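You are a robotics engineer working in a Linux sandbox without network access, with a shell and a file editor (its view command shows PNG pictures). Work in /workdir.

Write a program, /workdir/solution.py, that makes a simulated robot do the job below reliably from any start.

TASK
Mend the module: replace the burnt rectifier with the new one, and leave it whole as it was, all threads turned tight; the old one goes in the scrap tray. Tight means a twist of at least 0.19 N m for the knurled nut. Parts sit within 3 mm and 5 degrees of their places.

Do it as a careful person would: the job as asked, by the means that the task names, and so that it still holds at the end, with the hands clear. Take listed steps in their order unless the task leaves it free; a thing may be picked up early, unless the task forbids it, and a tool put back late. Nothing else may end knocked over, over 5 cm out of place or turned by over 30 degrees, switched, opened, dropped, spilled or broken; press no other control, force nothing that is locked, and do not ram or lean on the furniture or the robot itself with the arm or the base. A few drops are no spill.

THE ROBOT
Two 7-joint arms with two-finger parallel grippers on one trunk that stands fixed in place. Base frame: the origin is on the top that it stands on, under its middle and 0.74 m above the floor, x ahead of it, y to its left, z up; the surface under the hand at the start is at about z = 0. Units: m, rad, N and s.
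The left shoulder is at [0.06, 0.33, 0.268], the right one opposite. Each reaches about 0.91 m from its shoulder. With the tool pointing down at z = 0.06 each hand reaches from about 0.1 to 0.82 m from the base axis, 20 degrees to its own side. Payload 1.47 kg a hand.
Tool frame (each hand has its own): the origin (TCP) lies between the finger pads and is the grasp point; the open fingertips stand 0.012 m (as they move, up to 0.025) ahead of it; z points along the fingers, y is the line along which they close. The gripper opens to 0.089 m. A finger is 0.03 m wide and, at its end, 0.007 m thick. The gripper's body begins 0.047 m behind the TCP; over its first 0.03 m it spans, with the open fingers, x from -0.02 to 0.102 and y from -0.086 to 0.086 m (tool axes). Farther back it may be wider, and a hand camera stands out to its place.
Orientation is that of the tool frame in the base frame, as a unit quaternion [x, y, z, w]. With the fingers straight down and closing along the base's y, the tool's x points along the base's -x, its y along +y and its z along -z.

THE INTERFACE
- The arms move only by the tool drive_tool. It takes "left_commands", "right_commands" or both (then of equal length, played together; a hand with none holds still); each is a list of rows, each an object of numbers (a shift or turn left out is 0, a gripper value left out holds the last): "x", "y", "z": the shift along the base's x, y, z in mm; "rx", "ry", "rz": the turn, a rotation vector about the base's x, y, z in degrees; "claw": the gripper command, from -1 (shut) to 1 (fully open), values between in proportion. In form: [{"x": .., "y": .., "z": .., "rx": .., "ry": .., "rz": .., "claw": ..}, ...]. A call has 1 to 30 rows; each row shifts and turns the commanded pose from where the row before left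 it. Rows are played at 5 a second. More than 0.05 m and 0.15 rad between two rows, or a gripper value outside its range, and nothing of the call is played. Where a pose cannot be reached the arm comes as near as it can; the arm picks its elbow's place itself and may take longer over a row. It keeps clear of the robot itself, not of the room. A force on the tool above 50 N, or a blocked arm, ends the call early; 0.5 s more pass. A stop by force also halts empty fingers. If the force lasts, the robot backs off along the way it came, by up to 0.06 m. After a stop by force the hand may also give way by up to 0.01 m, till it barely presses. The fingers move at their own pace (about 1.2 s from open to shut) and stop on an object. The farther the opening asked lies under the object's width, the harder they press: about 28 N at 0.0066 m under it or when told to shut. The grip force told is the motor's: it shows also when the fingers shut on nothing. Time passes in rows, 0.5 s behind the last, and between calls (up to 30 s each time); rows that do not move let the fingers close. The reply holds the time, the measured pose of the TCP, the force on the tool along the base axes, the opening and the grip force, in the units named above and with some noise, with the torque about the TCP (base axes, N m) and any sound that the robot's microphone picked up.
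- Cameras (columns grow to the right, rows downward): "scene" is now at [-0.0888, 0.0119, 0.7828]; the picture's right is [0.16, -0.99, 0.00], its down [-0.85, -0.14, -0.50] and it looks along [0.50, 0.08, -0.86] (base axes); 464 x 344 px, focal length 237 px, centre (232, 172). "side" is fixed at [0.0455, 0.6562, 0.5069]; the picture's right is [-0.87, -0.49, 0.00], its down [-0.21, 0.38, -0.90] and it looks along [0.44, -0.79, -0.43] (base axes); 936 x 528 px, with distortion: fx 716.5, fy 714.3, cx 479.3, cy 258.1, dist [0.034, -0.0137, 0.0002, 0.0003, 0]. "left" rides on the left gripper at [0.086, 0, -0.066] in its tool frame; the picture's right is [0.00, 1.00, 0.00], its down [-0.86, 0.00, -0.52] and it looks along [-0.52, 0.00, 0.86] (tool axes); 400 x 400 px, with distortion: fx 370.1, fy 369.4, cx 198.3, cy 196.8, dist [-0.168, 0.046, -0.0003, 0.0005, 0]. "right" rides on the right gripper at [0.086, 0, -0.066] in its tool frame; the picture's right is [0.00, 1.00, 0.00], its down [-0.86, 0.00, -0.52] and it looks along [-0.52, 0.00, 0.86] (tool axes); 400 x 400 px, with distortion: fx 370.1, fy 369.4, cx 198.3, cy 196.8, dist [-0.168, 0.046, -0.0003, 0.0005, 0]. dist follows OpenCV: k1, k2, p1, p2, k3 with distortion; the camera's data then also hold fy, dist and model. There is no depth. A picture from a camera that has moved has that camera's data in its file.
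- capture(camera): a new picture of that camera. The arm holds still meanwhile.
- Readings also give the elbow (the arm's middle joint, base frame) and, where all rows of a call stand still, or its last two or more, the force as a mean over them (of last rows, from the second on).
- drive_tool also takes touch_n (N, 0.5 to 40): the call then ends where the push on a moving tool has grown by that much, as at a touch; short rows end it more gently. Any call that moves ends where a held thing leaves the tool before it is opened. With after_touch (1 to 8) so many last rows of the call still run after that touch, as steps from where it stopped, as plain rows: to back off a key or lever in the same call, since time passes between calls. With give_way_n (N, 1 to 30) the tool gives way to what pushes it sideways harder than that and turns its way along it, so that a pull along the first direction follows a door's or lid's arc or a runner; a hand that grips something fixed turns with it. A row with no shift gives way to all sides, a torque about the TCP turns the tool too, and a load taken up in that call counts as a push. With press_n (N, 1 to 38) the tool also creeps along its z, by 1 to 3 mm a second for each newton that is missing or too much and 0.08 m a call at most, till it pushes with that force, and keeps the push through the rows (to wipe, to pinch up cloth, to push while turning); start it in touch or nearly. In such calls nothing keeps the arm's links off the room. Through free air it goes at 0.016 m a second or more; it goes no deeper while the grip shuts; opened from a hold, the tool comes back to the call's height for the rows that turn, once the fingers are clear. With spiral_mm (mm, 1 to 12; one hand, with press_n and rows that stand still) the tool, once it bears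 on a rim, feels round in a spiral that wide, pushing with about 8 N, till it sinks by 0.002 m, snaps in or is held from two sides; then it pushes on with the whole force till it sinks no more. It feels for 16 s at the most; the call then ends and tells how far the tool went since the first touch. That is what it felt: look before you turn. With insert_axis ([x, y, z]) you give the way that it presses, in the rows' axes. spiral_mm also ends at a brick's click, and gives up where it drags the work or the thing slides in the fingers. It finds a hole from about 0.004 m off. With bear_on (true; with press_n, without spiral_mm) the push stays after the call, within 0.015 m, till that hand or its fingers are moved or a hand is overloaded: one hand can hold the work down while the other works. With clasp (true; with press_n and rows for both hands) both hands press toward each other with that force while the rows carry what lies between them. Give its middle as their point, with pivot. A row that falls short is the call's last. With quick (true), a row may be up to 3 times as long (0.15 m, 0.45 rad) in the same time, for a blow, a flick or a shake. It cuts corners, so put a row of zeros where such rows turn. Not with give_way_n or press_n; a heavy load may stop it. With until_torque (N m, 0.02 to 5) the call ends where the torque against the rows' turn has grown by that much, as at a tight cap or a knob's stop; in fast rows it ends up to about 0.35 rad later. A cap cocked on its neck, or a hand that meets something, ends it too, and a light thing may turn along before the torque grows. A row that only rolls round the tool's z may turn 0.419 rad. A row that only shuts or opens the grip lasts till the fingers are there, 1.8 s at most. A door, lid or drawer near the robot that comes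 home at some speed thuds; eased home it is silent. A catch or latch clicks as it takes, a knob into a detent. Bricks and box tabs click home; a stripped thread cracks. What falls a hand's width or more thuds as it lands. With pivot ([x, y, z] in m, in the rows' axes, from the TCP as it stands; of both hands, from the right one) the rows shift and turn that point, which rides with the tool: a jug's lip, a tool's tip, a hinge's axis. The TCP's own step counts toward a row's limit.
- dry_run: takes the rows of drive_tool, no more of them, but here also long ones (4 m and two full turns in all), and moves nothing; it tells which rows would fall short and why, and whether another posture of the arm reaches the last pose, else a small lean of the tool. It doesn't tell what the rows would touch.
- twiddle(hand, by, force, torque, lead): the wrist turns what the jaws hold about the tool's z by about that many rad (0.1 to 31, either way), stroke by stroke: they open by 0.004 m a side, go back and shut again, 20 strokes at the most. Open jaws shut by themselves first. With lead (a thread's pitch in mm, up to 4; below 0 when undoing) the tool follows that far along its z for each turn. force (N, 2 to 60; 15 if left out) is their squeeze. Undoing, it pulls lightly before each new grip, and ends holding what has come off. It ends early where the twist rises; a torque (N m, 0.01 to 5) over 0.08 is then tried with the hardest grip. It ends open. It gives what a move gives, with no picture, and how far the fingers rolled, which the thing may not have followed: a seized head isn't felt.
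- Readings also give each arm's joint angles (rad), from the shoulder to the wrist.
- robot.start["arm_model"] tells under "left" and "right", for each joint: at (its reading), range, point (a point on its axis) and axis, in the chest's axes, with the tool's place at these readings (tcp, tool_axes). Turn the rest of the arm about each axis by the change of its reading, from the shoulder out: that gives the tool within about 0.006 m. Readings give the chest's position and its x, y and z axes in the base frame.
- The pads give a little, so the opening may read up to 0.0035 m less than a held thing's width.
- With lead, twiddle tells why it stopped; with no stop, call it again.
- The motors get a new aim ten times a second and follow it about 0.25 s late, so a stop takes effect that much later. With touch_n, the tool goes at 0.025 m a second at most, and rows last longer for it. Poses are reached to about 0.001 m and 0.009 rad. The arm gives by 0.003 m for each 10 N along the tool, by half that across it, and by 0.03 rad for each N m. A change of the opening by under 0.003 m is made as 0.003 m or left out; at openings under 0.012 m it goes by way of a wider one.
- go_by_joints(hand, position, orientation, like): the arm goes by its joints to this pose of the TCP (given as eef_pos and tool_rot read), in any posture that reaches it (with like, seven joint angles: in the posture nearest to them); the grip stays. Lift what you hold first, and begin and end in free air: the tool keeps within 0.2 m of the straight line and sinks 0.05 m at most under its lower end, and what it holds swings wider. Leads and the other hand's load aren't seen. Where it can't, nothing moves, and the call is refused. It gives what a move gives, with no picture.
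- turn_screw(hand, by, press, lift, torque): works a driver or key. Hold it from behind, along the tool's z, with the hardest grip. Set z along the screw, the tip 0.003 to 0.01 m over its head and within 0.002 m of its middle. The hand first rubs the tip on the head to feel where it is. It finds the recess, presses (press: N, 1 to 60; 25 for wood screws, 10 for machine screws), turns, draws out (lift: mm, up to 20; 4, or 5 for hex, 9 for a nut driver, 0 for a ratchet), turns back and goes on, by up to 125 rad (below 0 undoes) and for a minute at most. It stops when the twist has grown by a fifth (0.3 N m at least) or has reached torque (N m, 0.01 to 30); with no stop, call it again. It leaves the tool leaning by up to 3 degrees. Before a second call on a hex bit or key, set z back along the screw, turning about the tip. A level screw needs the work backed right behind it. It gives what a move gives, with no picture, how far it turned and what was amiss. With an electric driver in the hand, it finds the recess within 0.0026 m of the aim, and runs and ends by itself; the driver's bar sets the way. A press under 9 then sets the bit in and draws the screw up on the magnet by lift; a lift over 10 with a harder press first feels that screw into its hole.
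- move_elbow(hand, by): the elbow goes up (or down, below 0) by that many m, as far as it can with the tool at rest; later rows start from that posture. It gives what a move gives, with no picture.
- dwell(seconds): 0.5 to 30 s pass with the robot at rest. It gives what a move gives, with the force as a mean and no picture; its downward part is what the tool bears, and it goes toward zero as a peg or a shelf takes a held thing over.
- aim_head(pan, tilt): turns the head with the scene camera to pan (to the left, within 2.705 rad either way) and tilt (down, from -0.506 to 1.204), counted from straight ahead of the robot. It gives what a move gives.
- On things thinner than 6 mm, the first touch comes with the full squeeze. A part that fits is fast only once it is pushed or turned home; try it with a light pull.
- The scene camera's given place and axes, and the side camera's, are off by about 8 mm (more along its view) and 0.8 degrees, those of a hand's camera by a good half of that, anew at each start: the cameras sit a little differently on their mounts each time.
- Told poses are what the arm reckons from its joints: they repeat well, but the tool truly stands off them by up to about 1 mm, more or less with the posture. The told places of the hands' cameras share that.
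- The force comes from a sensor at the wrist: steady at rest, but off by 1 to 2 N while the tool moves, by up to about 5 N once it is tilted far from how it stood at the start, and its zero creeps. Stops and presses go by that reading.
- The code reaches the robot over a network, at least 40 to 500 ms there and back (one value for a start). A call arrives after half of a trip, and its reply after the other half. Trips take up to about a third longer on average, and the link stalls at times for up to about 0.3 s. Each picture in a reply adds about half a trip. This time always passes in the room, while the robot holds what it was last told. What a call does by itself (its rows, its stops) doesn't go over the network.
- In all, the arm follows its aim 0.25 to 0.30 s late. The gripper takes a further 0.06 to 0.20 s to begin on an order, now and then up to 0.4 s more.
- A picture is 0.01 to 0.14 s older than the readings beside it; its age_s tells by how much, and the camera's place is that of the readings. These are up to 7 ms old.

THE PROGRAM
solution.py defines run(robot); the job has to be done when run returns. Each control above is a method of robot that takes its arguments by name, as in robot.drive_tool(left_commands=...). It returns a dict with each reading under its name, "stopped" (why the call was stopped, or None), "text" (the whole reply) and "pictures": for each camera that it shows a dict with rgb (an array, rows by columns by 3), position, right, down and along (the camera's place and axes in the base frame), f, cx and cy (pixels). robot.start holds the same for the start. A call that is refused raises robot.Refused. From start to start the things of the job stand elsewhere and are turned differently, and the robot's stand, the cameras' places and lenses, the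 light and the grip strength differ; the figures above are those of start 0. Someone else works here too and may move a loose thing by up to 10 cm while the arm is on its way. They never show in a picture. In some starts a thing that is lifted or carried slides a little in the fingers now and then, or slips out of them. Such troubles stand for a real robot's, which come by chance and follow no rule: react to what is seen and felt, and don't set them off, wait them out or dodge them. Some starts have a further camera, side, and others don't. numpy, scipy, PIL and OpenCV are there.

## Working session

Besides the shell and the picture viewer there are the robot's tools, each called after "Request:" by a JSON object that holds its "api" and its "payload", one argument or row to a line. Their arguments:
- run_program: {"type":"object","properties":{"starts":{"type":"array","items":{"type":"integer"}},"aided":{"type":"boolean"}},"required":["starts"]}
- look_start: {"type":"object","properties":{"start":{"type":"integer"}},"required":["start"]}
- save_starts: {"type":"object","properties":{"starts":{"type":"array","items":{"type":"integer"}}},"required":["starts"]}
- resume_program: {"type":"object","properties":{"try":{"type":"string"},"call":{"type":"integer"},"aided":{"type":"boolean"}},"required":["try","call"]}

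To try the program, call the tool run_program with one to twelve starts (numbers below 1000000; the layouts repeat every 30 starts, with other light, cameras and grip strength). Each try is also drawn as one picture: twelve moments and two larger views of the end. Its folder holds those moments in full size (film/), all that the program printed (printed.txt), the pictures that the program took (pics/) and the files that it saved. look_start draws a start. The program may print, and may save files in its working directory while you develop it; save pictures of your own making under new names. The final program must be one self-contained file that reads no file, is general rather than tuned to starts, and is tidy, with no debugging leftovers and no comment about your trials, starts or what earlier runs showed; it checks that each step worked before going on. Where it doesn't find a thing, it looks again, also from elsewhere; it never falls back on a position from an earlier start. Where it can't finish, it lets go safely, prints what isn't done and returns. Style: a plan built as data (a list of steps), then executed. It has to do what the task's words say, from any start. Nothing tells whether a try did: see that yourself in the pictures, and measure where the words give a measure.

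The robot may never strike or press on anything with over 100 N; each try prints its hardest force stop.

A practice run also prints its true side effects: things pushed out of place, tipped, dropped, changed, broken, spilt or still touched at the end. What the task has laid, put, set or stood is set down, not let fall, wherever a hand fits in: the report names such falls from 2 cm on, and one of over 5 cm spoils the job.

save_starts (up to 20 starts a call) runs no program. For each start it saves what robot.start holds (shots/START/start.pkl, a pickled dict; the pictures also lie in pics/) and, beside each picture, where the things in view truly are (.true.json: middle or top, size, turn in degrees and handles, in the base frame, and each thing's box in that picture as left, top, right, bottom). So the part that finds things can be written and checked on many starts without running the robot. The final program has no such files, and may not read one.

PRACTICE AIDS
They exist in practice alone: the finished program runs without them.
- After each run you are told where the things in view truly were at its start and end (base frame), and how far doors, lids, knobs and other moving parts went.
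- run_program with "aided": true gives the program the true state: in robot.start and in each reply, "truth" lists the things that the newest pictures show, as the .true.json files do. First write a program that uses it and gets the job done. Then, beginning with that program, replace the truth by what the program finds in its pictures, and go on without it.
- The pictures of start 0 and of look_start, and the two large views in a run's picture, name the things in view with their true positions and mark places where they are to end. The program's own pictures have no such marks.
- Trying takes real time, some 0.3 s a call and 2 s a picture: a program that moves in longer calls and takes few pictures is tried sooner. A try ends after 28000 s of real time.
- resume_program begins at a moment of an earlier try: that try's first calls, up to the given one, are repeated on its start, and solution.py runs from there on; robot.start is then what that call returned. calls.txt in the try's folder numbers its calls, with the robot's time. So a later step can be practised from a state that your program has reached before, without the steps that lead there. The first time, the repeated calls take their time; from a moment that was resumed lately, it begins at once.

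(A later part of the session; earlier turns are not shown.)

```bash
cd /workdir; ls; ls src tools runs | head -100; wc -l src/*.py; cat build.sh; cat tools/x_drop.py; cat tools/hook.py
```

```text
build.sh
pics
runs
shots
solution.py
src
start0
tools
view
runs:
003_start0
004_start0
005_start0
006_start0
007_start0
008_start10
008_start11
008_start16
008_start5
008_start6
008_start8
009_start1
009_start25
010_start15
010_start20
010_start26
010_start28
010_start33
010_start4
010_start43
010_start47
010_start49
010_start62
010_start7
010_start78
011_start0
012_start0
013_start1
013_start28
013_start3
013_start4
013_start6
013_start7
014_start6
015_start15
015_start4
015_start6
015_start8
016_start17
016_start18
016_start2
016_start9

src:
a_geom.py
b_shapes.py
c_view.py
d_search.py
e_edges.py
f_parts.py
g_arm.py
h_hand.py
i_job.py

tools:
aided.py
base.py
collect.py
dev.py
hook.py
meas.py
mont.py
replay.py
showrec.py
sub.py
summ.py
t1.py
t10.py
t11.py
t2.py
t3.py
t4.py
t5.py
t6.py
t7.py
t7lib.py
t8.py
t9.py
x_drop.py
x_elbow.py
  269 src/a_geom.py
  100 src/b_shapes.py
  136 src/c_view.py
  121 src/d_search.py
  113 src/e_edges.py
  116 src/f_parts.py
  128 src/g_arm.py
  205 src/h_hand.py
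  470 src/i_job.py
 1658 total
#!/bin/sh
cd /workdir; cat src/[a-z]_*.py > solution.py
for h in "$@"; do cat tools/$h.py >> solution.py; done
python3 -c "import solution" 


# ---- practice only: drop loads on purpose to exercise the recoveries
import random as _rnd
_DROPS={NUT_NAME:2,BOARD_NAME:2,OLD_NAME:1,NEW_NAME:2}; _P=0.3
_rnd.seed(int(_time.time()*1000))
_init=Job.__init__
def _i(s,r): _init(s,r); _JOB[0]=s
Job.__init__=_i
_drive=Arm.drive
def _d(a,rows,**o):
    j=_JOB[0]; L=j.hand.load if j and j.hand else None
    moving=[i for i,r in enumerate(rows) if abs(r.get('x',0))+abs(r.get('y',0))>3]
    if L and not o and a.hand=='right' and len(moving)>=2 and _DROPS[L.name]>0 and _rnd.random()<0.6:
        _DROPS[L.name]-=1; k=_rnd.choice(moving); rows=[dict(r) for r in rows[:k+3]]; rows[k].update(a.claw(a.opening+12))
        _drive(a,rows); a.aim=a.tool; _log(' DROP',L.name,np.round(a.tool[:3,3])); _drive(a,[{}]*3); a.set_opening(0)
        return 'the held thing left the tool (practice)'
    return _drive(a,rows,**o)
Arm.drive=_d


# ---- development hooks
import pickle as _pk, time as _time
_LOG=open('log.txt','w',buffering=1); _N=[0]; _TRUTH={}; _JOB=[None]
def _log(*a): print(*a,file=_LOG)
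def _p(f): return '(%.1f %.1f %.1f y%.1f t%.1f)'%(*f[:3,3],heading(f),tilt(f))
def _truth(reply):
    for t in reply.get('truth') or []:
        if 'centre' in t: _TRUTH[t['name']]=t
_NAMES={id(p.shape):n for n,p in PARTS.items()}
def _wrap(cls,name,after):
    old=getattr(cls,name) if cls else globals()[name]
    def new(*a,**k):
        r=old(*a,**k); after(r,*a,**k); return r
    if cls: setattr(cls,name,new)
    else: globals()[name]=new
def _after_rec(r,views,known,part,guesses,spread,axes=None):
    n=_NAMES[id(part.shape)]; t=_TRUTH.get(n)
    if r is None: _log('   rec',n,None); return
    e='' if t is None else 'err %s yaw %.0f tilt %d'%(np.round(carry(r.pose,[0,0,t['size'][2]*500])-1000*np.array(t['centre']),1),wrapped(heading(r.pose)-t['yaw']),t['tilt'])
    _log('   rec',n,[v.n for v in views],_p(r.pose),'q%.2f s%.2f l%.0f'%(r.quality,r.support,r.lead),e,'' if axes is None else 'inhand'+_p(DOWN@inverse(axes)@r.pose))
    _pk.dump(dict(name=n,views=[v.n for v in views],known=[(_SH[id(s)],f) for s,f in known],guesses=guesses,spread=spread,axes=axes,result=tuple(r),truth=t),open('rec%03d_%d.pkl'%(views[-1].n,len(guesses)),'wb'))
_SH={id(v):k for k,v in list(globals().items()) if isinstance(v,Shape)}
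_wrap(None,'recognise',_after_rec)
def _after_look(v,hand):
    v.n=_N[0]; _N[0]+=1
    _pk.dump(dict(pic=_LAST[0],mount=hand.mount,tool=hand.arm.tool,opening=hand.arm.opening,ref=v.pallet_colour,things=[(_SH[id(s)],f) for s,f in hand.things()],truth=dict(_TRUTH)),open('v%03d.pkl'%v.n,'wb'))
_wrap(Hand,'look',_after_look)
_wrap(Job,'choose',lambda r,j,n,g:_log(' choose',n,g,None if r is None else 'grip '+_p(r.grip@DOWN)+' open %.0f target '%r.opening+_p(r.target)))
_wrap(Job,'measure_module',lambda r,j:_log(' module',r,_p(j.bench.sink),'mount',np.round(j.hand.mount[:3,3],1)))
_LAST=[None]; _CALLS=[0]
class _Robot:
    def __init__(s,r): s.r=r; s.start=r.start; s.Refused=r.Refused
    def __getattr__(s,n):
        f=getattr(s.r,n)
        def g(**k):
            r=f(**k); _truth(r); _CALLS[0]+=1
            if n=='capture': _LAST[0]=list(r['pictures'].values())[0]
            elif n=='dry_run':
                if 'every row' not in r['text']: _log('   dry',r['text'][:150].replace('\n',' '))
            elif n=='go_by_joints': _log('  #%d'%_CALLS[0],'square',_Q[0],'->',np.round(np.degrees(r['right_joint angles'])).astype(int),'t%.0f'%r['clock'],r['stopped'] or '')
            elif n!='aim_head' and (r['stopped'] or len(k)>1):
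                _log('  #%d'%_CALLS[0],n,{a:b for a,b in k.items() if 'commands' not in a and a not in('hand','insert_axis')},'t%.0f'%r['clock'],np.round(1000*np.array(r['right_eef_pos']),1),'F',r['right_force'],'w%.1f'%(1000*r['right_gripper_width']),r.get('fingers rolled',''),(r['stopped'] or '')[:70])
            if 'heard' in r.get('text',''): _log('   HEARD',r['text'][r['text'].index('heard'):][:40].split('\n')[0])
            if 'right_elbow' in r: _ELB.append(r['right_elbow']+[abs(r['right_joint angles'][2])*57.3]); _Q[0]=np.round(np.degrees(r['right_joint angles'])).astype(int)
            return r
        return g
_ELB=[]; _Q=[0]
_carry_out=carry_out
def carry_out(job,step):
    _log('==',step.words,'call',_CALLS[0],'cpu %.0f'%_time.process_time()); return _carry_out(job,step)
_print=print
def print(*a,**k):
    _print(*a,**k)
    if not k: _print('!!',*a,file=_LOG)
_run=run
def run(robot):
    _truth(robot.start)
    try: _run(_Robot(robot))
    finally: _log('elbow',np.min(_ELB,0),np.max(_ELB,0),'pics',_N[0],'calls',_CALLS[0])
```

```bash
cd /workdir; cat src/a_*.py src/b_*.py src/c_*.py src/d_*.py
```

```text
"""Mend the rectifier module: swap the burnt rectifier for the new one.

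Every thing is modelled as a set of convex prisms. The models are fitted to the
pictures to tell where the things are, and are used to plan grips and paths
that stay clear. Lengths are in mm and angles in degrees. A pose is a 4 x 4
matrix, in the base frame unless its name says otherwise.
"""
from collections import namedtuple
from functools import cache, cached_property
from itertools import islice, product

import cv2
import numpy as np
from scipy.spatial.transform import Rotation

# ------------------------------------------------------------------- poses


def pose(x=0.0, y=0.0, z=0.0, rx=0.0, ry=0.0, rz=0.0):
    """The pose of a shift and a rotation vector."""
    return poses(np.array([[x, y, z, rx, ry, rz]], float))[0]


def poses(vectors):
    result = np.tile(np.eye(4), (len(vectors), 1, 1))
    result[:, :3, :3] = Rotation.from_rotvec(vectors[:, 3:], degrees=True).as_matrix()
    result[:, :3, 3] = vectors[:, :3]
    return result


def inverse(frame):
    return np.linalg.inv(frame)


def carry(frame, points):
    """Points given in a frame, expressed in that frame's parent."""
    return np.asarray(points, float) @ frame[:3, :3].T + frame[:3, 3]


def placed_at(frame, position):
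    result = frame.copy()
    result[:3, 3] = position
    return result


def raised(frame, height):
    return pose(z=height) @ frame


def turn_between(start, end):
    """The rotation vector, about the base axes, from one pose to another."""
    return Rotation.from_matrix(end[:3, :3] @ start[:3, :3].T).as_rotvec(degrees=True)


def heading(frame):
    """How far a nearly upright frame is turned about the vertical."""
    return np.degrees(np.arctan2(frame[..., 1, 0] - frame[..., 0, 1],
                                 frame[..., 0, 0] + frame[..., 1, 1]))


def tilt(frame):
    return np.degrees(np.arccos(np.clip(frame[..., 2, 2], -1, 1)))


def wrapped(angle):
    return (angle + 180) % 360 - 180


def length(vectors):
    return np.linalg.norm(vectors, axis=-1)


def unit(vectors):
    return vectors / np.maximum(length(vectors), 1e-9)[..., None]


def sphere_points(count):
    z = 1 - (2 * np.arange(count) + 1) / count
    angle = np.arange(count) * np.pi * (3 - np.sqrt(5))
    ring = np.sqrt(1 - z * z)
    return np.column_stack([ring * np.cos(angle), ring * np.sin(angle), z])


# ------------------------------------------------------------------ shapes

(PALLET, MAT, METAL, TAB, BLACK, BURNT, RED, GREEN, BRASS, NAVY, PAD, TRAY, FINGER,
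 UNKNOWN) = range(14)
DIRECTIONS = sphere_points(200)


class Prism:
    """A convex outline, given anticlockwise, drawn out along z."""

    def __init__(self, outline, low, high, top, side=None, smooth=False, frame=None):
        frame = np.eye(4) if frame is None else frame
        side = top if side is None else side
        outline = np.array(outline, float)
        count = len(outline)
        under = carry(frame, np.column_stack([outline, np.full(count, low)]))
        over = carry(frame, np.column_stack([outline, np.full(count, high)]))
        after = (np.arange(count) + 1) % count
        axis = frame[:3, 2]
        self.recipe, self.frame = (outline, low, high, top, side, smooth), frame
        self.decal = high - low < 0.3
        self.corners = np.vstack([under, over])
        self.faces = [np.array([under[i], under[j], over[j], over[i]])
                      for i, j in enumerate(after)] + [over, under]
        self.normals = np.vstack([unit(np.cross(under[after] - under, axis)), axis, -axis])
        self.offsets = np.array([n @ f[0] for n, f in zip(self.normals, self.faces)])
        self.colours = np.array([side] * count + [top, side])
        self.centre = self.corners.mean(axis=0)
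        self.radius = length(self.corners - self.centre).max()
        # Each edge: its two ends, the faces that meet there, and whether it is only
        # a facet line of a round wall.
        self.edges = [(over[i], over[j], i, count, False) for i, j in enumerate(after)]
        if not self.decal:
            self.edges += [(under[i], under[j], i, count + 1, False) for i, j in enumerate(after)]
            self.edges += [(under[j], over[j], i, j, smooth) for i, j in enumerate(after)]

    def cast(self, origins, rays):
        """How far each unit ray runs until it enters, and through which face."""
        slope = rays @ self.normals.T
        slope[np.abs(slope) < 1e-9] = 1e-9
        reach = (self.offsets - origins @ self.normals.T) / slope
        entries = np.where(slope < 0, reach, -np.inf)
        enter, leave = entries.max(axis=1), np.where(slope > 0, reach, np.inf).min(axis=1)
        return np.where((enter < leave) & (enter > 0), enter, np.inf), entries.argmax(axis=1)

    def distance(self, points):
        """A lower bound of each point's distance; below zero inside."""
        return (points @ self.normals.T - self.offsets).max(axis=-1)


def box(x0, x1, y0, y1, low, high, top, side=None):
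    x0, x1, y0, y1 = min(x0, x1), max(x0, x1), min(y0, y1), max(y0, y1)
    return Prism([(x0, y0), (x1, y0), (x1, y1), (x0, y1)], low, high, top, side)


def block(x, y, size_x, size_y, low, high, top, side=None):
    return box(x - size_x / 2, x + size_x / 2, y - size_y / 2, y + size_y / 2,
               low, high, top, side)


def disc(x, y, radius, low, high, top, side=None):
    count = 24 if radius > 8 else 12
    angle = np.arange(count) * 2 * np.pi / count
    radius = radius * 2 / (1 + np.cos(np.pi / count))
    outline = np.column_stack([x + radius * np.cos(angle), y + radius * np.sin(angle)])
    return Prism(outline, low, high, top, side, smooth=True)


Skin = namedtuple("Skin", "points normals colours areas")
Edges = namedtuple("Edges", "points tangents normals_a normals_b smooth")


class Shape:
    """A rigid thing made of prisms."""

    def __init__(self, prisms, spacing=1.0):
        self.prisms = prisms
        self.spacing = spacing
        self.corners = np.vstack([p.corners for p in prisms])
        self.centre = (self.corners.min(axis=0) + self.corners.max(axis=0)) / 2
        self.radius = length(self.corners - self.centre).max()

    def cast(self, origins, rays):
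        """For each unit ray the distance to the first hit, and the colour there."""
        origins = np.broadcast_to(origins, rays.shape)
        depth, colour = np.full(len(rays), np.inf), np.full(len(rays), UNKNOWN)

        def passing(solid, among):
            offset = solid.centre - origins[among]
            along = np.einsum("ij,ij->i", offset, rays[among])
            return among[np.einsum("ij,ij->i", offset, offset) - along ** 2 < solid.radius ** 2]

        candidates = passing(self, np.arange(len(rays)))
        for prism in self.prisms:
            near = passing(prism, candidates)
            hit, face = prism.cast(origins[near], rays[near])
            first = hit < depth[near]
            depth[near[first]], colour[near[first]] = hit[first], prism.colours[face[first]]
        return depth, colour

    def distance(self, points):
        return np.min([p.distance(points) for p in self.prisms if not p.decal], axis=0)

    @cached_property
    def skin(self):
        """Evenly spread points of the outer surface whose look is known, in mixed order."""
        rows = []
        for prism in self.prisms:
            for face, normal, colour in zip(prism.faces, prism.normals, prism.colours):
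                if colour == UNKNOWN:
                    continue
                u = unit(face[1] - face[0])
                plane = np.array([u, np.cross(normal, u)])
                flat = (face - face[0]) @ plane.T
                low, span = flat.min(axis=0), np.ptp(flat, axis=0)
                count = np.maximum(np.round(span / self.spacing), 1).astype(int)
                cells = (np.array(list(product(*map(range, count)))) + 0.5) / count
                points = face[0] + (low + cells * span) @ plane
                points = points[prism.distance(points) < 1e-6]
                rows += [[*p, *normal, colour, np.prod(span / count)] for p in points]
        rows = np.array(rows)
        outside = rows[:, :3] + 0.02 * rows[:, 3:6]
        rows = rows[np.min([p.distance(outside) for p in self.prisms], axis=0) > 0]
        rows = np.random.default_rng(0).permutation(rows)
        return Skin(rows[:, :3], rows[:, 3:6], rows[:, 6].astype(int), rows[:, 7])

    @cached_property
    def exposure(self):
        """The area that each skin point shows toward each of DIRECTIONS."""
        skin = self.skin
        table = np.maximum(DIRECTIONS @ skin.normals.T, 0) * skin.areas
        for direction, row in zip(DIRECTIONS, table):
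            facing = np.flatnonzero(row)
            depth, _ = self.cast(skin.points[facing] + 0.02 * skin.normals[facing],
                                 np.tile(direction, (len(facing), 1)))
            row[facing[np.isfinite(depth)]] = 0
        return table.astype(np.float32)

    @cached_property
    def edges(self):
        """Points along all edges, with the normals of the two faces that meet there."""
        rows = []
        for prism in self.prisms:
            for start, end, a, b, smooth in prism.edges:
                span = length(end - start)
                if span < 1.2 or not prism.decal and prism.colours[a] == prism.colours[b] == UNKNOWN:
                    continue
                count = max(round(span / (1.5 * self.spacing)), 1)
                rows += [[*(start + (end - start) * (i + 0.5) / count), *unit(end - start),
                          *prism.normals[a], *prism.normals[b], smooth] for i in range(count)]
        rows = np.array(rows)
        return Edges(rows[:, :3], rows[:, 3:6], rows[:, 6:9], rows[:, 9:12], rows[:, 12] > 0)

    @cached_property
    def hull_points(self):
        """Enough points of the surface to tell what the shape would touch."""
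        return np.vstack([self.corners, self.edges.points, self.skin.points[:500]])


def joined(things, spacing):
    """One shape made of a list of (shape, pose)."""
    return Shape([Prism(*p.recipe, frame @ p.frame) for shape, frame in things
                  for p in shape.prisms], spacing)


def cast(things, origin, rays):
    """Cast rays into a list of (shape, pose)."""
    depth, colour = np.full(len(rays), np.inf), np.full(len(rays), UNKNOWN)
    for shape, frame in things:
        hit, paint = shape.cast(carry(inverse(frame), origin), rays @ frame[:3, :3])
        first = hit < depth
        depth[first], colour[first] = hit[first], paint[first]
    return depth, colour


def clearance(things, points):
    """The least distance of the points from a list of (shape, pose), up to 30 mm."""
    least = 30.0
    for shape, frame in things:
        local = carry(inverse(frame), points)
        local = local[length(local - shape.centre) < shape.radius + least]
        if len(local):
            least = min(least, shape.distance(local).min())
    return least


# ------------------------------------------------------- the things of the job
# The station's frame lies on the pallet under the stud. Its x runs along the heat
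# sink toward the red dot, its y toward the leaflet. A part's frame lies in the
# middle of its underside, and is turned like the heat sink's when it is fitted.

PALLET_HEIGHT = 15.0
SINK_TOP, STUD_TOP = 37.7, 64.0
PALLET_X, PALLET_Y = (-230.0, 230.0), (-200.0, 360.0)
SIGNS = list(product((-1, 1), repeat=2))
TABS = [(8.1, 9, 6.3, 0.8), (9, -9, 0.8, 6.3), (-9, 9, 0.8, 6.3), (-9, -9, 0.8, 6.3)]
UPRIGHT_YZ = pose(rx=90) @ pose(ry=90)  # an outline in (y, z), drawn out along x

SHOULDER = {"left": np.array([60.0, 330.0]), "right": np.array([60.0, -330.0])}
TABLE = Shape([block(0, 0, 3000, 3000, -30, 0, MAT),
               disc(0, 0, 50, 0, 250, UNKNOWN)]  # the robot's own mast and arm bases
              + [disc(x, y, 65, 0, 300, UNKNOWN) for x, y in SHOULDER.values()])
SLAB = Shape([box(*PALLET_X, *PALLET_Y, -PALLET_HEIGHT, 0, PALLET, UNKNOWN)])
LEAFLET = Shape([Prism([(154, 0), (348, 0), (304, 265), (298, 267)], -210, 210, UNKNOWN,
                       frame=UPRIGHT_YZ)])
NEST = Shape([box(sx * 37, sx * 64.1, sy * 36, sy * 44.5, 0, 16, NAVY) for sx, sy in SIGNS]
             + [box(sx * 56, sx * 64.1, sy * 17.5, sy * 36, 0, 16, NAVY) for sx, sy in SIGNS]
             + [box(-6, 6, s * 36, s * 42.6, 0, 16, NAVY) for s in (-1, 1)]
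             + [box(s * 56, s * 62.6, -6, 6, 0, 16, NAVY) for s in (-1, 1)], spacing=3.0)
SINK = Shape([block(0, 0, 110, 70, 0, SINK_TOP, METAL, UNKNOWN),
              block(0, 0, 29, 31, SINK_TOP, SINK_TOP + 0.25, PAD),
              block(-16.6, 0, 2.6, 24, SINK_TOP, SINK_TOP + 3, METAL),
              block(16.6, 0, 2.6, 24, SINK_TOP, SINK_TOP + 3, METAL),
              disc(38, 28, 4.5, SINK_TOP, SINK_TOP + 0.2, RED),
              disc(0, 0, 2.4, SINK_TOP, STUD_TOP - 0.5, TAB)], spacing=2.0)
SCRAP_TRAY = Shape([block(0, 0, 92, 82, 0, 4, TRAY), box(-30, 30, 14, 30, 4, 4.1, PAD)]
                   + [Prism([(52, -38), (62, -42), (62, 42), (52, 38)], 26, 28, TRAY, frame=pose(rz=a))
                      for a in (0, 180)]
                   + [Prism([(47, -43), (57, -47), (57, 47), (47, 43)], 26, 28, TRAY, frame=pose(rz=a))
                      for a in (90, 270)]
                   + [Prism([(sx * x, sy * y) for x, y in
                             [(52, 38), (62, 42), (56, 51), (47, 57), (43, 47)][::sx * sy]], 26, 28, TRAY)
                      for sx, sy in SIGNS]
                   + [box(s * 45, s * 52, -44, 44, 4, 26, TRAY) for s in (-1, 1)]
                   + [box(-49, 49, s * 40, s * 47, 4, 26, TRAY) for s in (-1, 1)], spacing=4.0)


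def rectifier(top, case, tabs):
    return Shape([block(0, 0, 28.6, 28.6, 0, 11, top, case),
                  box(5.8, 14.3, 10.3, 14.3, 11, 11.1, RED),
                  Prism([(7.5, 5), (14.3, 5), (14.3, 11), (7.5, 11)], 14.3, 14.4, RED,
                        frame=UPRIGHT_YZ),
                  disc(0, 0, 2.6, 11, 11.1, UNKNOWN)]
                 + [block(*tab, 11, 21, tabs) for tab in TABS])


NEW = rectifier(BLACK, METAL, TAB)
OLD = rectifier(BURNT, BURNT, BURNT)
BOARD = Shape([block(0, 0, 66, 42, 0, 2.4, GREEN),
               block(27.5, 0, 11, 24, 2.4, 14, RED),
               block(-27.5, 0, 11, 24, 2.4, 14, BLACK),
               disc(0, 0, 2.6, 2.4, 2.5, UNKNOWN)]
              + [disc(sx * 27.5, sy * 6, 3.1, 14, 14.25, TAB) for sx, sy in SIGNS], spacing=1.5)
NUT = Shape([disc(0, 0, 5.3, 0, 16, BRASS),
             disc(0, 0, 13.1, 16, 27, BLACK),
             disc(0, 0, 2.7, 27, 27.1, UNKNOWN)])

RECTIFIER_SEAT, BOARD_SEAT, NUT_SEAT = pose(z=38.0), pose(z=49.0), pose(z=51.4)
TRAY_PLACE = pose(-165, 40)
HERE = np.eye(4)
MODULE = joined([(NEST, HERE), (SINK, HERE), (BOARD, BOARD_SEAT), (NUT, NUT_SEAT)], 3.0)
STATION = joined([(MODULE, HERE), (SLAB, HERE), (LEAFLET, HERE), (SCRAP_TRAY, TRAY_PLACE)], 12.0)

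# The tool's frame has its origin at the TCP, z along the fingers and y across them.
FULL_OPENING = 88.9


def reach_of_tips(opening):
    """How far the fingertips stand ahead of the TCP; they swing on 55 mm links."""
    return np.sqrt(55.0 ** 2 - (opening / 2 - 9.0) ** 2) - 30.0


@cache
def fingers(opening):
    tip, inner = reach_of_tips(opening), opening / 2
    return Shape([box(-half, half, s * (inner + start), s * (inner + end), tip - back, tip - front,
                      FINGER)
                  for s in (-1, 1)
                  for half, start, end, front, back in [(15, 0, 7, 0, 40), (12, 5, 14, 14, 45),
                                                        (15, 3, 40, 45, 75)]], spacing=4.0)


@cache
def hand_shape(opening):
    """The hand with its camera and the wrist."""
    return Shape(fingers(opening).prisms + [block(0, 0, 40, opening + 84, -77, -47, FINGER),
                                            box(40, 104, -17, 17, -100, -58, FINGER),
                                            box(-60, 0, -17, 17, -130, -85, FINGER),
                                            disc(0, 0, 50, -230, -77, FINGER)], spacing=12.0)


@cache
def hand_points(opening):
    return np.vstack([fingers(opening).hull_points, hand_shape(opening).hull_points])


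# ---------------------------------------------------------------- pictures

# Each material's colour, relative to the pallet's and in logarithms: the range of its
# brightness, the mean and spread of its redness, the mean and spread of its blueness.
MATERIALS = {
    PALLET: (-0.7, 0.2, 0.00, 0.02, 0.00, 0.025),
    MAT: (-1.1, -0.2, -0.39, 0.07, 0.18, 0.04),
    METAL: (-0.65, 0.6, -0.03, 0.03, 0.14, 0.045),
    TAB: (-1.1, 0.6, -0.03, 0.06, 0.17, 0.05),
    BLACK: (-1.6, -0.85, -0.03, 0.05, 0.12, 0.05),
    BURNT: (-2.0, -0.8, 0.15, 0.08, -0.10, 0.06),
    RED: (-1.3, -0.3, 0.90, 0.25, -0.45, 0.16),
    GREEN: (-1.4, 0.0, -0.80, 0.35, 0.10, 0.10),
    BRASS: (-1.7, -0.3, 0.00, 0.35, -0.72, 0.20),
    NAVY: (-1.6, -0.5, -0.14, 0.05, 0.44, 0.10),
    PAD: (-0.6, 0.4, 0.00, 0.03, 0.10, 0.04),
    TRAY: (-1.5, -0.2, 0.65, 0.25, -0.22, 0.10),
    FINGER: (-1.7, -0.7, -0.02, 0.05, 0.07, 0.05),
}
STRAY = -3.5  # the log density of a colour that no material explains


def likelihoods(rgb, pallet_colour):
    """The log density of each colour under each material, along a new last axis."""
    low, high, red, red_spread, blue, blue_spread = np.array(
        [MATERIALS[m] for m in range(UNKNOWN)], np.float32).T
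    r, g, b = np.moveaxis(np.log((rgb / pallet_colour + 0.08) / 1.08), -1, 0)[..., None]
    light = (r + g + b) / 3
    distance = (((light - np.clip(light, low, high)) / 0.15) ** 2
                + ((r - g - red) / red_spread) ** 2 + ((b - (r + g) / 2 - blue) / blue_spread) ** 2)
    peak = -np.log((high - low + 0.4) * 2 * np.pi * red_spread * blue_spread)
    return np.maximum(peak - 3.5 * np.log1p(distance / 4), STRAY)


def sample(image, pixels):
    """The image at any array of pixel coordinates."""
    flat = pixels.reshape(-1, pixels.shape[-2], 2).astype(np.float32)
    values = cv2.remap(image, flat, None, cv2.INTER_LINEAR, borderMode=cv2.BORDER_REPLICATE)
    return values.reshape(pixels.shape[:-1] + image.shape[2:])


class View:
    """A picture with its camera, and with the fingers that stand in its way."""

    def __init__(self, picture, correction=np.eye(4), hand=()):
        self.rgb = np.asarray(picture["rgb"], np.float32)
        self.smooth = cv2.GaussianBlur(self.rgb, (0, 0), 0.7)
        self.size = np.array(self.rgb.shape[1::-1])
        self.focal = np.array([picture["f"], picture.get("fy", picture["f"])], float)
        self.middle = np.array([picture["cx"], picture["cy"]], float) - 0.5
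        self.distortion = np.array(picture.get("dist", np.zeros(5)), float)
        axes = np.column_stack([picture["right"], picture["down"], picture["along"]])
        told = placed_at(np.eye(4), 1000 * np.asarray(picture["position"]))
        told[:3, :3] = Rotation.from_matrix(axes).as_matrix()
        self.camera = told @ correction
        self.hand = list(hand)
        self.pallet_colour = self.likelihood = self.evidence = self.depth = None

    def pixels_of(self, local):
        """Pixel coordinates of points given in the camera's frame."""
        k1, k2, p1, p2, k3 = map(float, self.distortion)
        depth = np.maximum(local[..., 2], 1.0)
        x, y = local[..., 0] / depth, local[..., 1] / depth
        r2 = np.minimum(x * x + y * y, 4.0)
        radial = 1 + r2 * (k1 + r2 * (k2 + r2 * k3))
        u = x * radial + 2 * p1 * x * y + p2 * (r2 + 2 * x * x)
        v = y * radial + 2 * p2 * x * y + p1 * (r2 + 2 * y * y)
        return np.stack([u, v], axis=-1) * self.focal + self.middle

    def project(self, points):
        return self.pixels_of(carry(inverse(self.camera), points))

    def rays(self, pixels):
        """Unit directions, in the base frame, of the rays through pixels."""
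        ideal = ((pixels - self.middle) / self.focal).reshape(-1, 1, 2)
        flat = cv2.undistortPoints(ideal, np.eye(3), self.distortion).reshape(-1, 2)
        return unit(np.column_stack([flat, np.ones(len(flat))])) @ self.camera[:3, :3].T

    def shows(self, pixels, margin=0.0):
        return np.all((pixels >= margin) & (pixels <= self.size - 1 - margin), axis=-1)

    def index(self, pixels):
        """The row and column of the pixels, for looking them up in a map."""
        column, row = np.moveaxis(np.clip(pixels + 0.5, 0, self.size - 1).astype(int), -1, 0)
        return row, column

    def trace(self, things, pixels):
        """The depth and the material that the model expects at pixels."""
        return cast(things + self.hand, self.camera[:3, 3], self.rays(pixels))

    def balance(self, pixels, earlier=None):
        """Find the pallet's colour among pixels that show mostly pallet and mat."""
        colours = self.smooth[self.index(pixels)] + 1
        colours = colours[::len(colours) // 1500 + 1]
        if len(colours) < 150 and earlier is not None:
            self.pallet_colour = earlier
        else:
            best = max(colours[::len(colours) // 60 + 1],
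                       key=lambda c: likelihoods(colours, c)[:, [PALLET, MAT]].max(axis=1).sum())
            alike = likelihoods(colours, best).argmax(axis=1) == PALLET
            self.pallet_colour = np.median(colours[alike], axis=0)
        self.likelihood = likelihoods(self.smooth, self.pallet_colour)

    def grid(self, step):
        columns, rows = (np.arange(step / 2 - 0.5, n, step) for n in self.size)
        return np.stack(np.meshgrid(columns, rows), axis=-1)

    def expect(self, things, slack=1):
        """Work out, for each pixel and material, how much better that material explains
        it than the known things do. These may be off by slack cells of the grid."""
        grid = self.grid(2)
        depth, expected = (a.reshape(grid.shape[:2]) for a in self.trace(things, grid.reshape(-1, 2)))

        def enlarged(cells):
            return cv2.resize(cells.astype(np.float32), tuple(map(int, self.size)),
                              interpolation=cv2.INTER_NEAREST)

        best = self.likelihood.max(axis=2)
        background = np.maximum(best - 3, STRAY)
        for material in np.unique(expected):
            near = cv2.dilate(np.uint8(expected == material), np.ones((2 * slack + 1,) * 2))
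            density = best - 0.5 if material == UNKNOWN else self.likelihood[..., material]
            background = np.where(enlarged(near) > 0, np.maximum(background, density), background)
        evidence = np.maximum(self.likelihood - background[..., None], -3)
        evidence[..., GREEN] = np.maximum(evidence[..., GREEN], -1)  # glare may whiten the board
        self.evidence = np.dstack([evidence, np.zeros_like(background)])
        self.evidence[enlarged(expected == FINGER) > 0] = 0
        self.depth = enlarged(np.minimum(depth, 1e4))

    def agreement(self, materials, pixels):
        """How near the materials come to the best one for the pixels: 0, or below."""
        found = self.likelihood[self.index(pixels)]
        chosen = np.broadcast_to(np.minimum(materials, UNKNOWN - 1), found.shape[:-1])
        return np.take_along_axis(found, chosen[..., None], -1)[..., 0] - found.max(axis=-1)


# -------------------------------------------------------- finding by colour

# A thing whose pose is to be found. The spread says how far it may be off, as shifts
# along and turns about the given axes, through the thing's middle.
Free = namedtuple("Free", "shape pose spread axes", defaults=(np.eye(4),))
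FIXED = (0,) * 6


def moved(free, steps):
    """The poses of a free thing after steps that are counted in its spread."""
    pivot = placed_at(free.axes, carry(free.pose, free.shape.centre))
    return pivot @ poses(steps * np.array(free.spread)) @ inverse(pivot) @ free.pose


def weigh(views, shape, frames, count=None, corrections=np.eye(4)):
    """For each pose: the evidence summed over the pixels that the shape would cover,
    and their number. Only count points of its skin are used."""
    points, materials = shape.skin.points[:count], shape.skin.colours[:count]
    share = len(shape.skin.points) / len(points)
    total, area = np.zeros(len(frames)), np.zeros(len(frames))
    for view in views:
        local = inverse(view.camera @ corrections) @ frames
        turns, shifts = local[:, :3, :3], local[:, :3, 3]
        seen = points @ turns.transpose(0, 2, 1) + shifts[:, None]
        toward_eye = -np.einsum("nij,ni->nj", turns, turns @ shape.centre + shifts)
        pixels = view.pixels_of(seen)
        row, column = view.index(pixels)
        weight = (shape.exposure[(toward_eye @ DIRECTIONS.T).argmax(axis=1), :count] * share
                  * (view.focal[0] / np.maximum(seen[..., 2], 30)) ** 2
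                  * (view.shows(pixels) & (length(seen) < view.depth[row, column] + 3)))
        total += (weight * view.evidence[row, column, materials]).sum(axis=1)
        area += weight.sum(axis=1)
    return total, area


def anneal(views, free, mount_spread=FIXED, rounds=12, count=600):
    """Climb to the pose, and the camera's place on its mount, with the most evidence."""
    rng = np.random.default_rng(0)
    mean, scatter = np.zeros(12), np.eye(12)
    for _ in range(rounds):
        steps = rng.multivariate_normal(mean, scatter, 160)
        total, _ = weigh(views, free.shape, moved(free, steps[:, :6]), count,
                         poses(steps[:, 6:] * mount_spread))
        best = steps[np.argsort(10 * length(steps) ** 2 - total)[:20]]
        scatter = 0.4 * scatter + 0.6 * (best - mean).T @ (best - mean) / len(best)
        mean = best.mean(axis=0)
    return moved(free, mean[None, :6])[0], pose(*(mean[6:] * mount_spread))


def strongest(views, shape, frames, keep, apart, count=150):
    """The best few of the poses, each farther than apart from the others at some corner."""
    total = np.concatenate([weigh(views, shape, frames[i:i + 2000], count)[0]
                            for i in range(0, len(frames), 2000)])
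    marks = shape.centre + 0.5 * shape.radius * np.eye(3)
    spots = marks @ frames[:, :3, :3].transpose(0, 2, 1) + frames[:, None, :3, 3]
    chosen = []
    while len(chosen) < keep and total.max() > 0:
        best = total.argmax()
        chosen.append(frames[best])
        total[length(spots - spots[best]).max(axis=1) < apart] = -np.inf
    return chosen


def plan_grid(centre, reach, step):
    """Places on the table, within reach of a centre."""
    line = np.arange(-reach, reach + 1, step)
    offsets = np.array(list(product(line, line)), float)
    return centre[:2] + offsets[length(offsets) <= reach]


def surface(things, places):
    """The highest points of the things over places on the table."""
    origins = np.column_stack([places, np.full(len(places), 1000.0)])
    depth, _ = cast(things, origins, np.tile([0.0, 0.0, -1.0], (len(places), 1)))
    return np.column_stack([places, np.maximum(1000.0 - depth, 0.0)])


def resting(shape, turns, points):
    """Poses of the shape in each of the turns, lying with its middle over each point."""
    frames = np.tile(turns, (len(points), 1, 1, 1))
    middles = turns[:, :3, :3] @ shape.centre
    middles[:, 2] = (turns[:, 2, :3] @ shape.corners.T).min(axis=1)
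    frames[:, :, :3, 3] = points[:, None] - middles
    return frames.reshape(-1, 4, 4)


def novel_spots(views, known, shape, places, count):
    """Points of the bench, best first, at which the shape's colours show unexpectedly."""
    points = surface(known, places)
    materials = np.unique(shape.skin.colours)
    novelty = np.zeros(len(points))
    for view in views:
        pixels = view.project(points + [0, 0, shape.centre[2]])
        size = 0.4 * shape.radius * view.focal[0] / np.median(length(points - view.camera[:3, 3]))
        blurred = cv2.GaussianBlur(np.maximum(view.evidence[..., materials].max(axis=2), 0), (0, 0), size)
        novelty += blurred[view.index(pixels)] * view.shows(pixels)
    spots = []
    while len(spots) < count and novelty.max() > 0.5:
        spots.append(points[novelty.argmax()])
        novelty[length(points - spots[-1]) < 1.2 * shape.radius] = 0
    return spots


def tumbled(views, shape, frame, keep):
    """Rough poses, best first, with the shape turned any way near where a pose has it."""
    ups = sphere_points(100)
    leans = unit(np.cross([0, 0, 1], ups)) * np.degrees(np.arccos(ups[:, 2:]))
    turns = np.array([pose(0, 0, 0, *lean) @ pose(rz=yaw) @ pose(*-shape.centre)
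                      for lean in leans for yaw in range(0, 360, 20)])
    shifts = carry(frame, shape.centre) + np.array(list(product((-5, 0, 5), repeat=3)))
    frames = np.concatenate([pose(*shift) @ turns for shift in shifts])
    return strongest(views, shape, frames, keep, 0.45 * shape.radius)


def prospect(views, known, shape, rests, spot, keep):
    """Rough poses, best first, in which the shape may lie near a spot."""
    points = surface(known, plan_grid(spot, 0.6 * shape.radius, 0.15 * shape.radius))
    turns = np.array([pose(rz=yaw) @ rest for rest in rests for yaw in range(0, 360, 15)])
    return strongest(views, shape, resting(shape, turns, points), keep, 0.45 * shape.radius)
```

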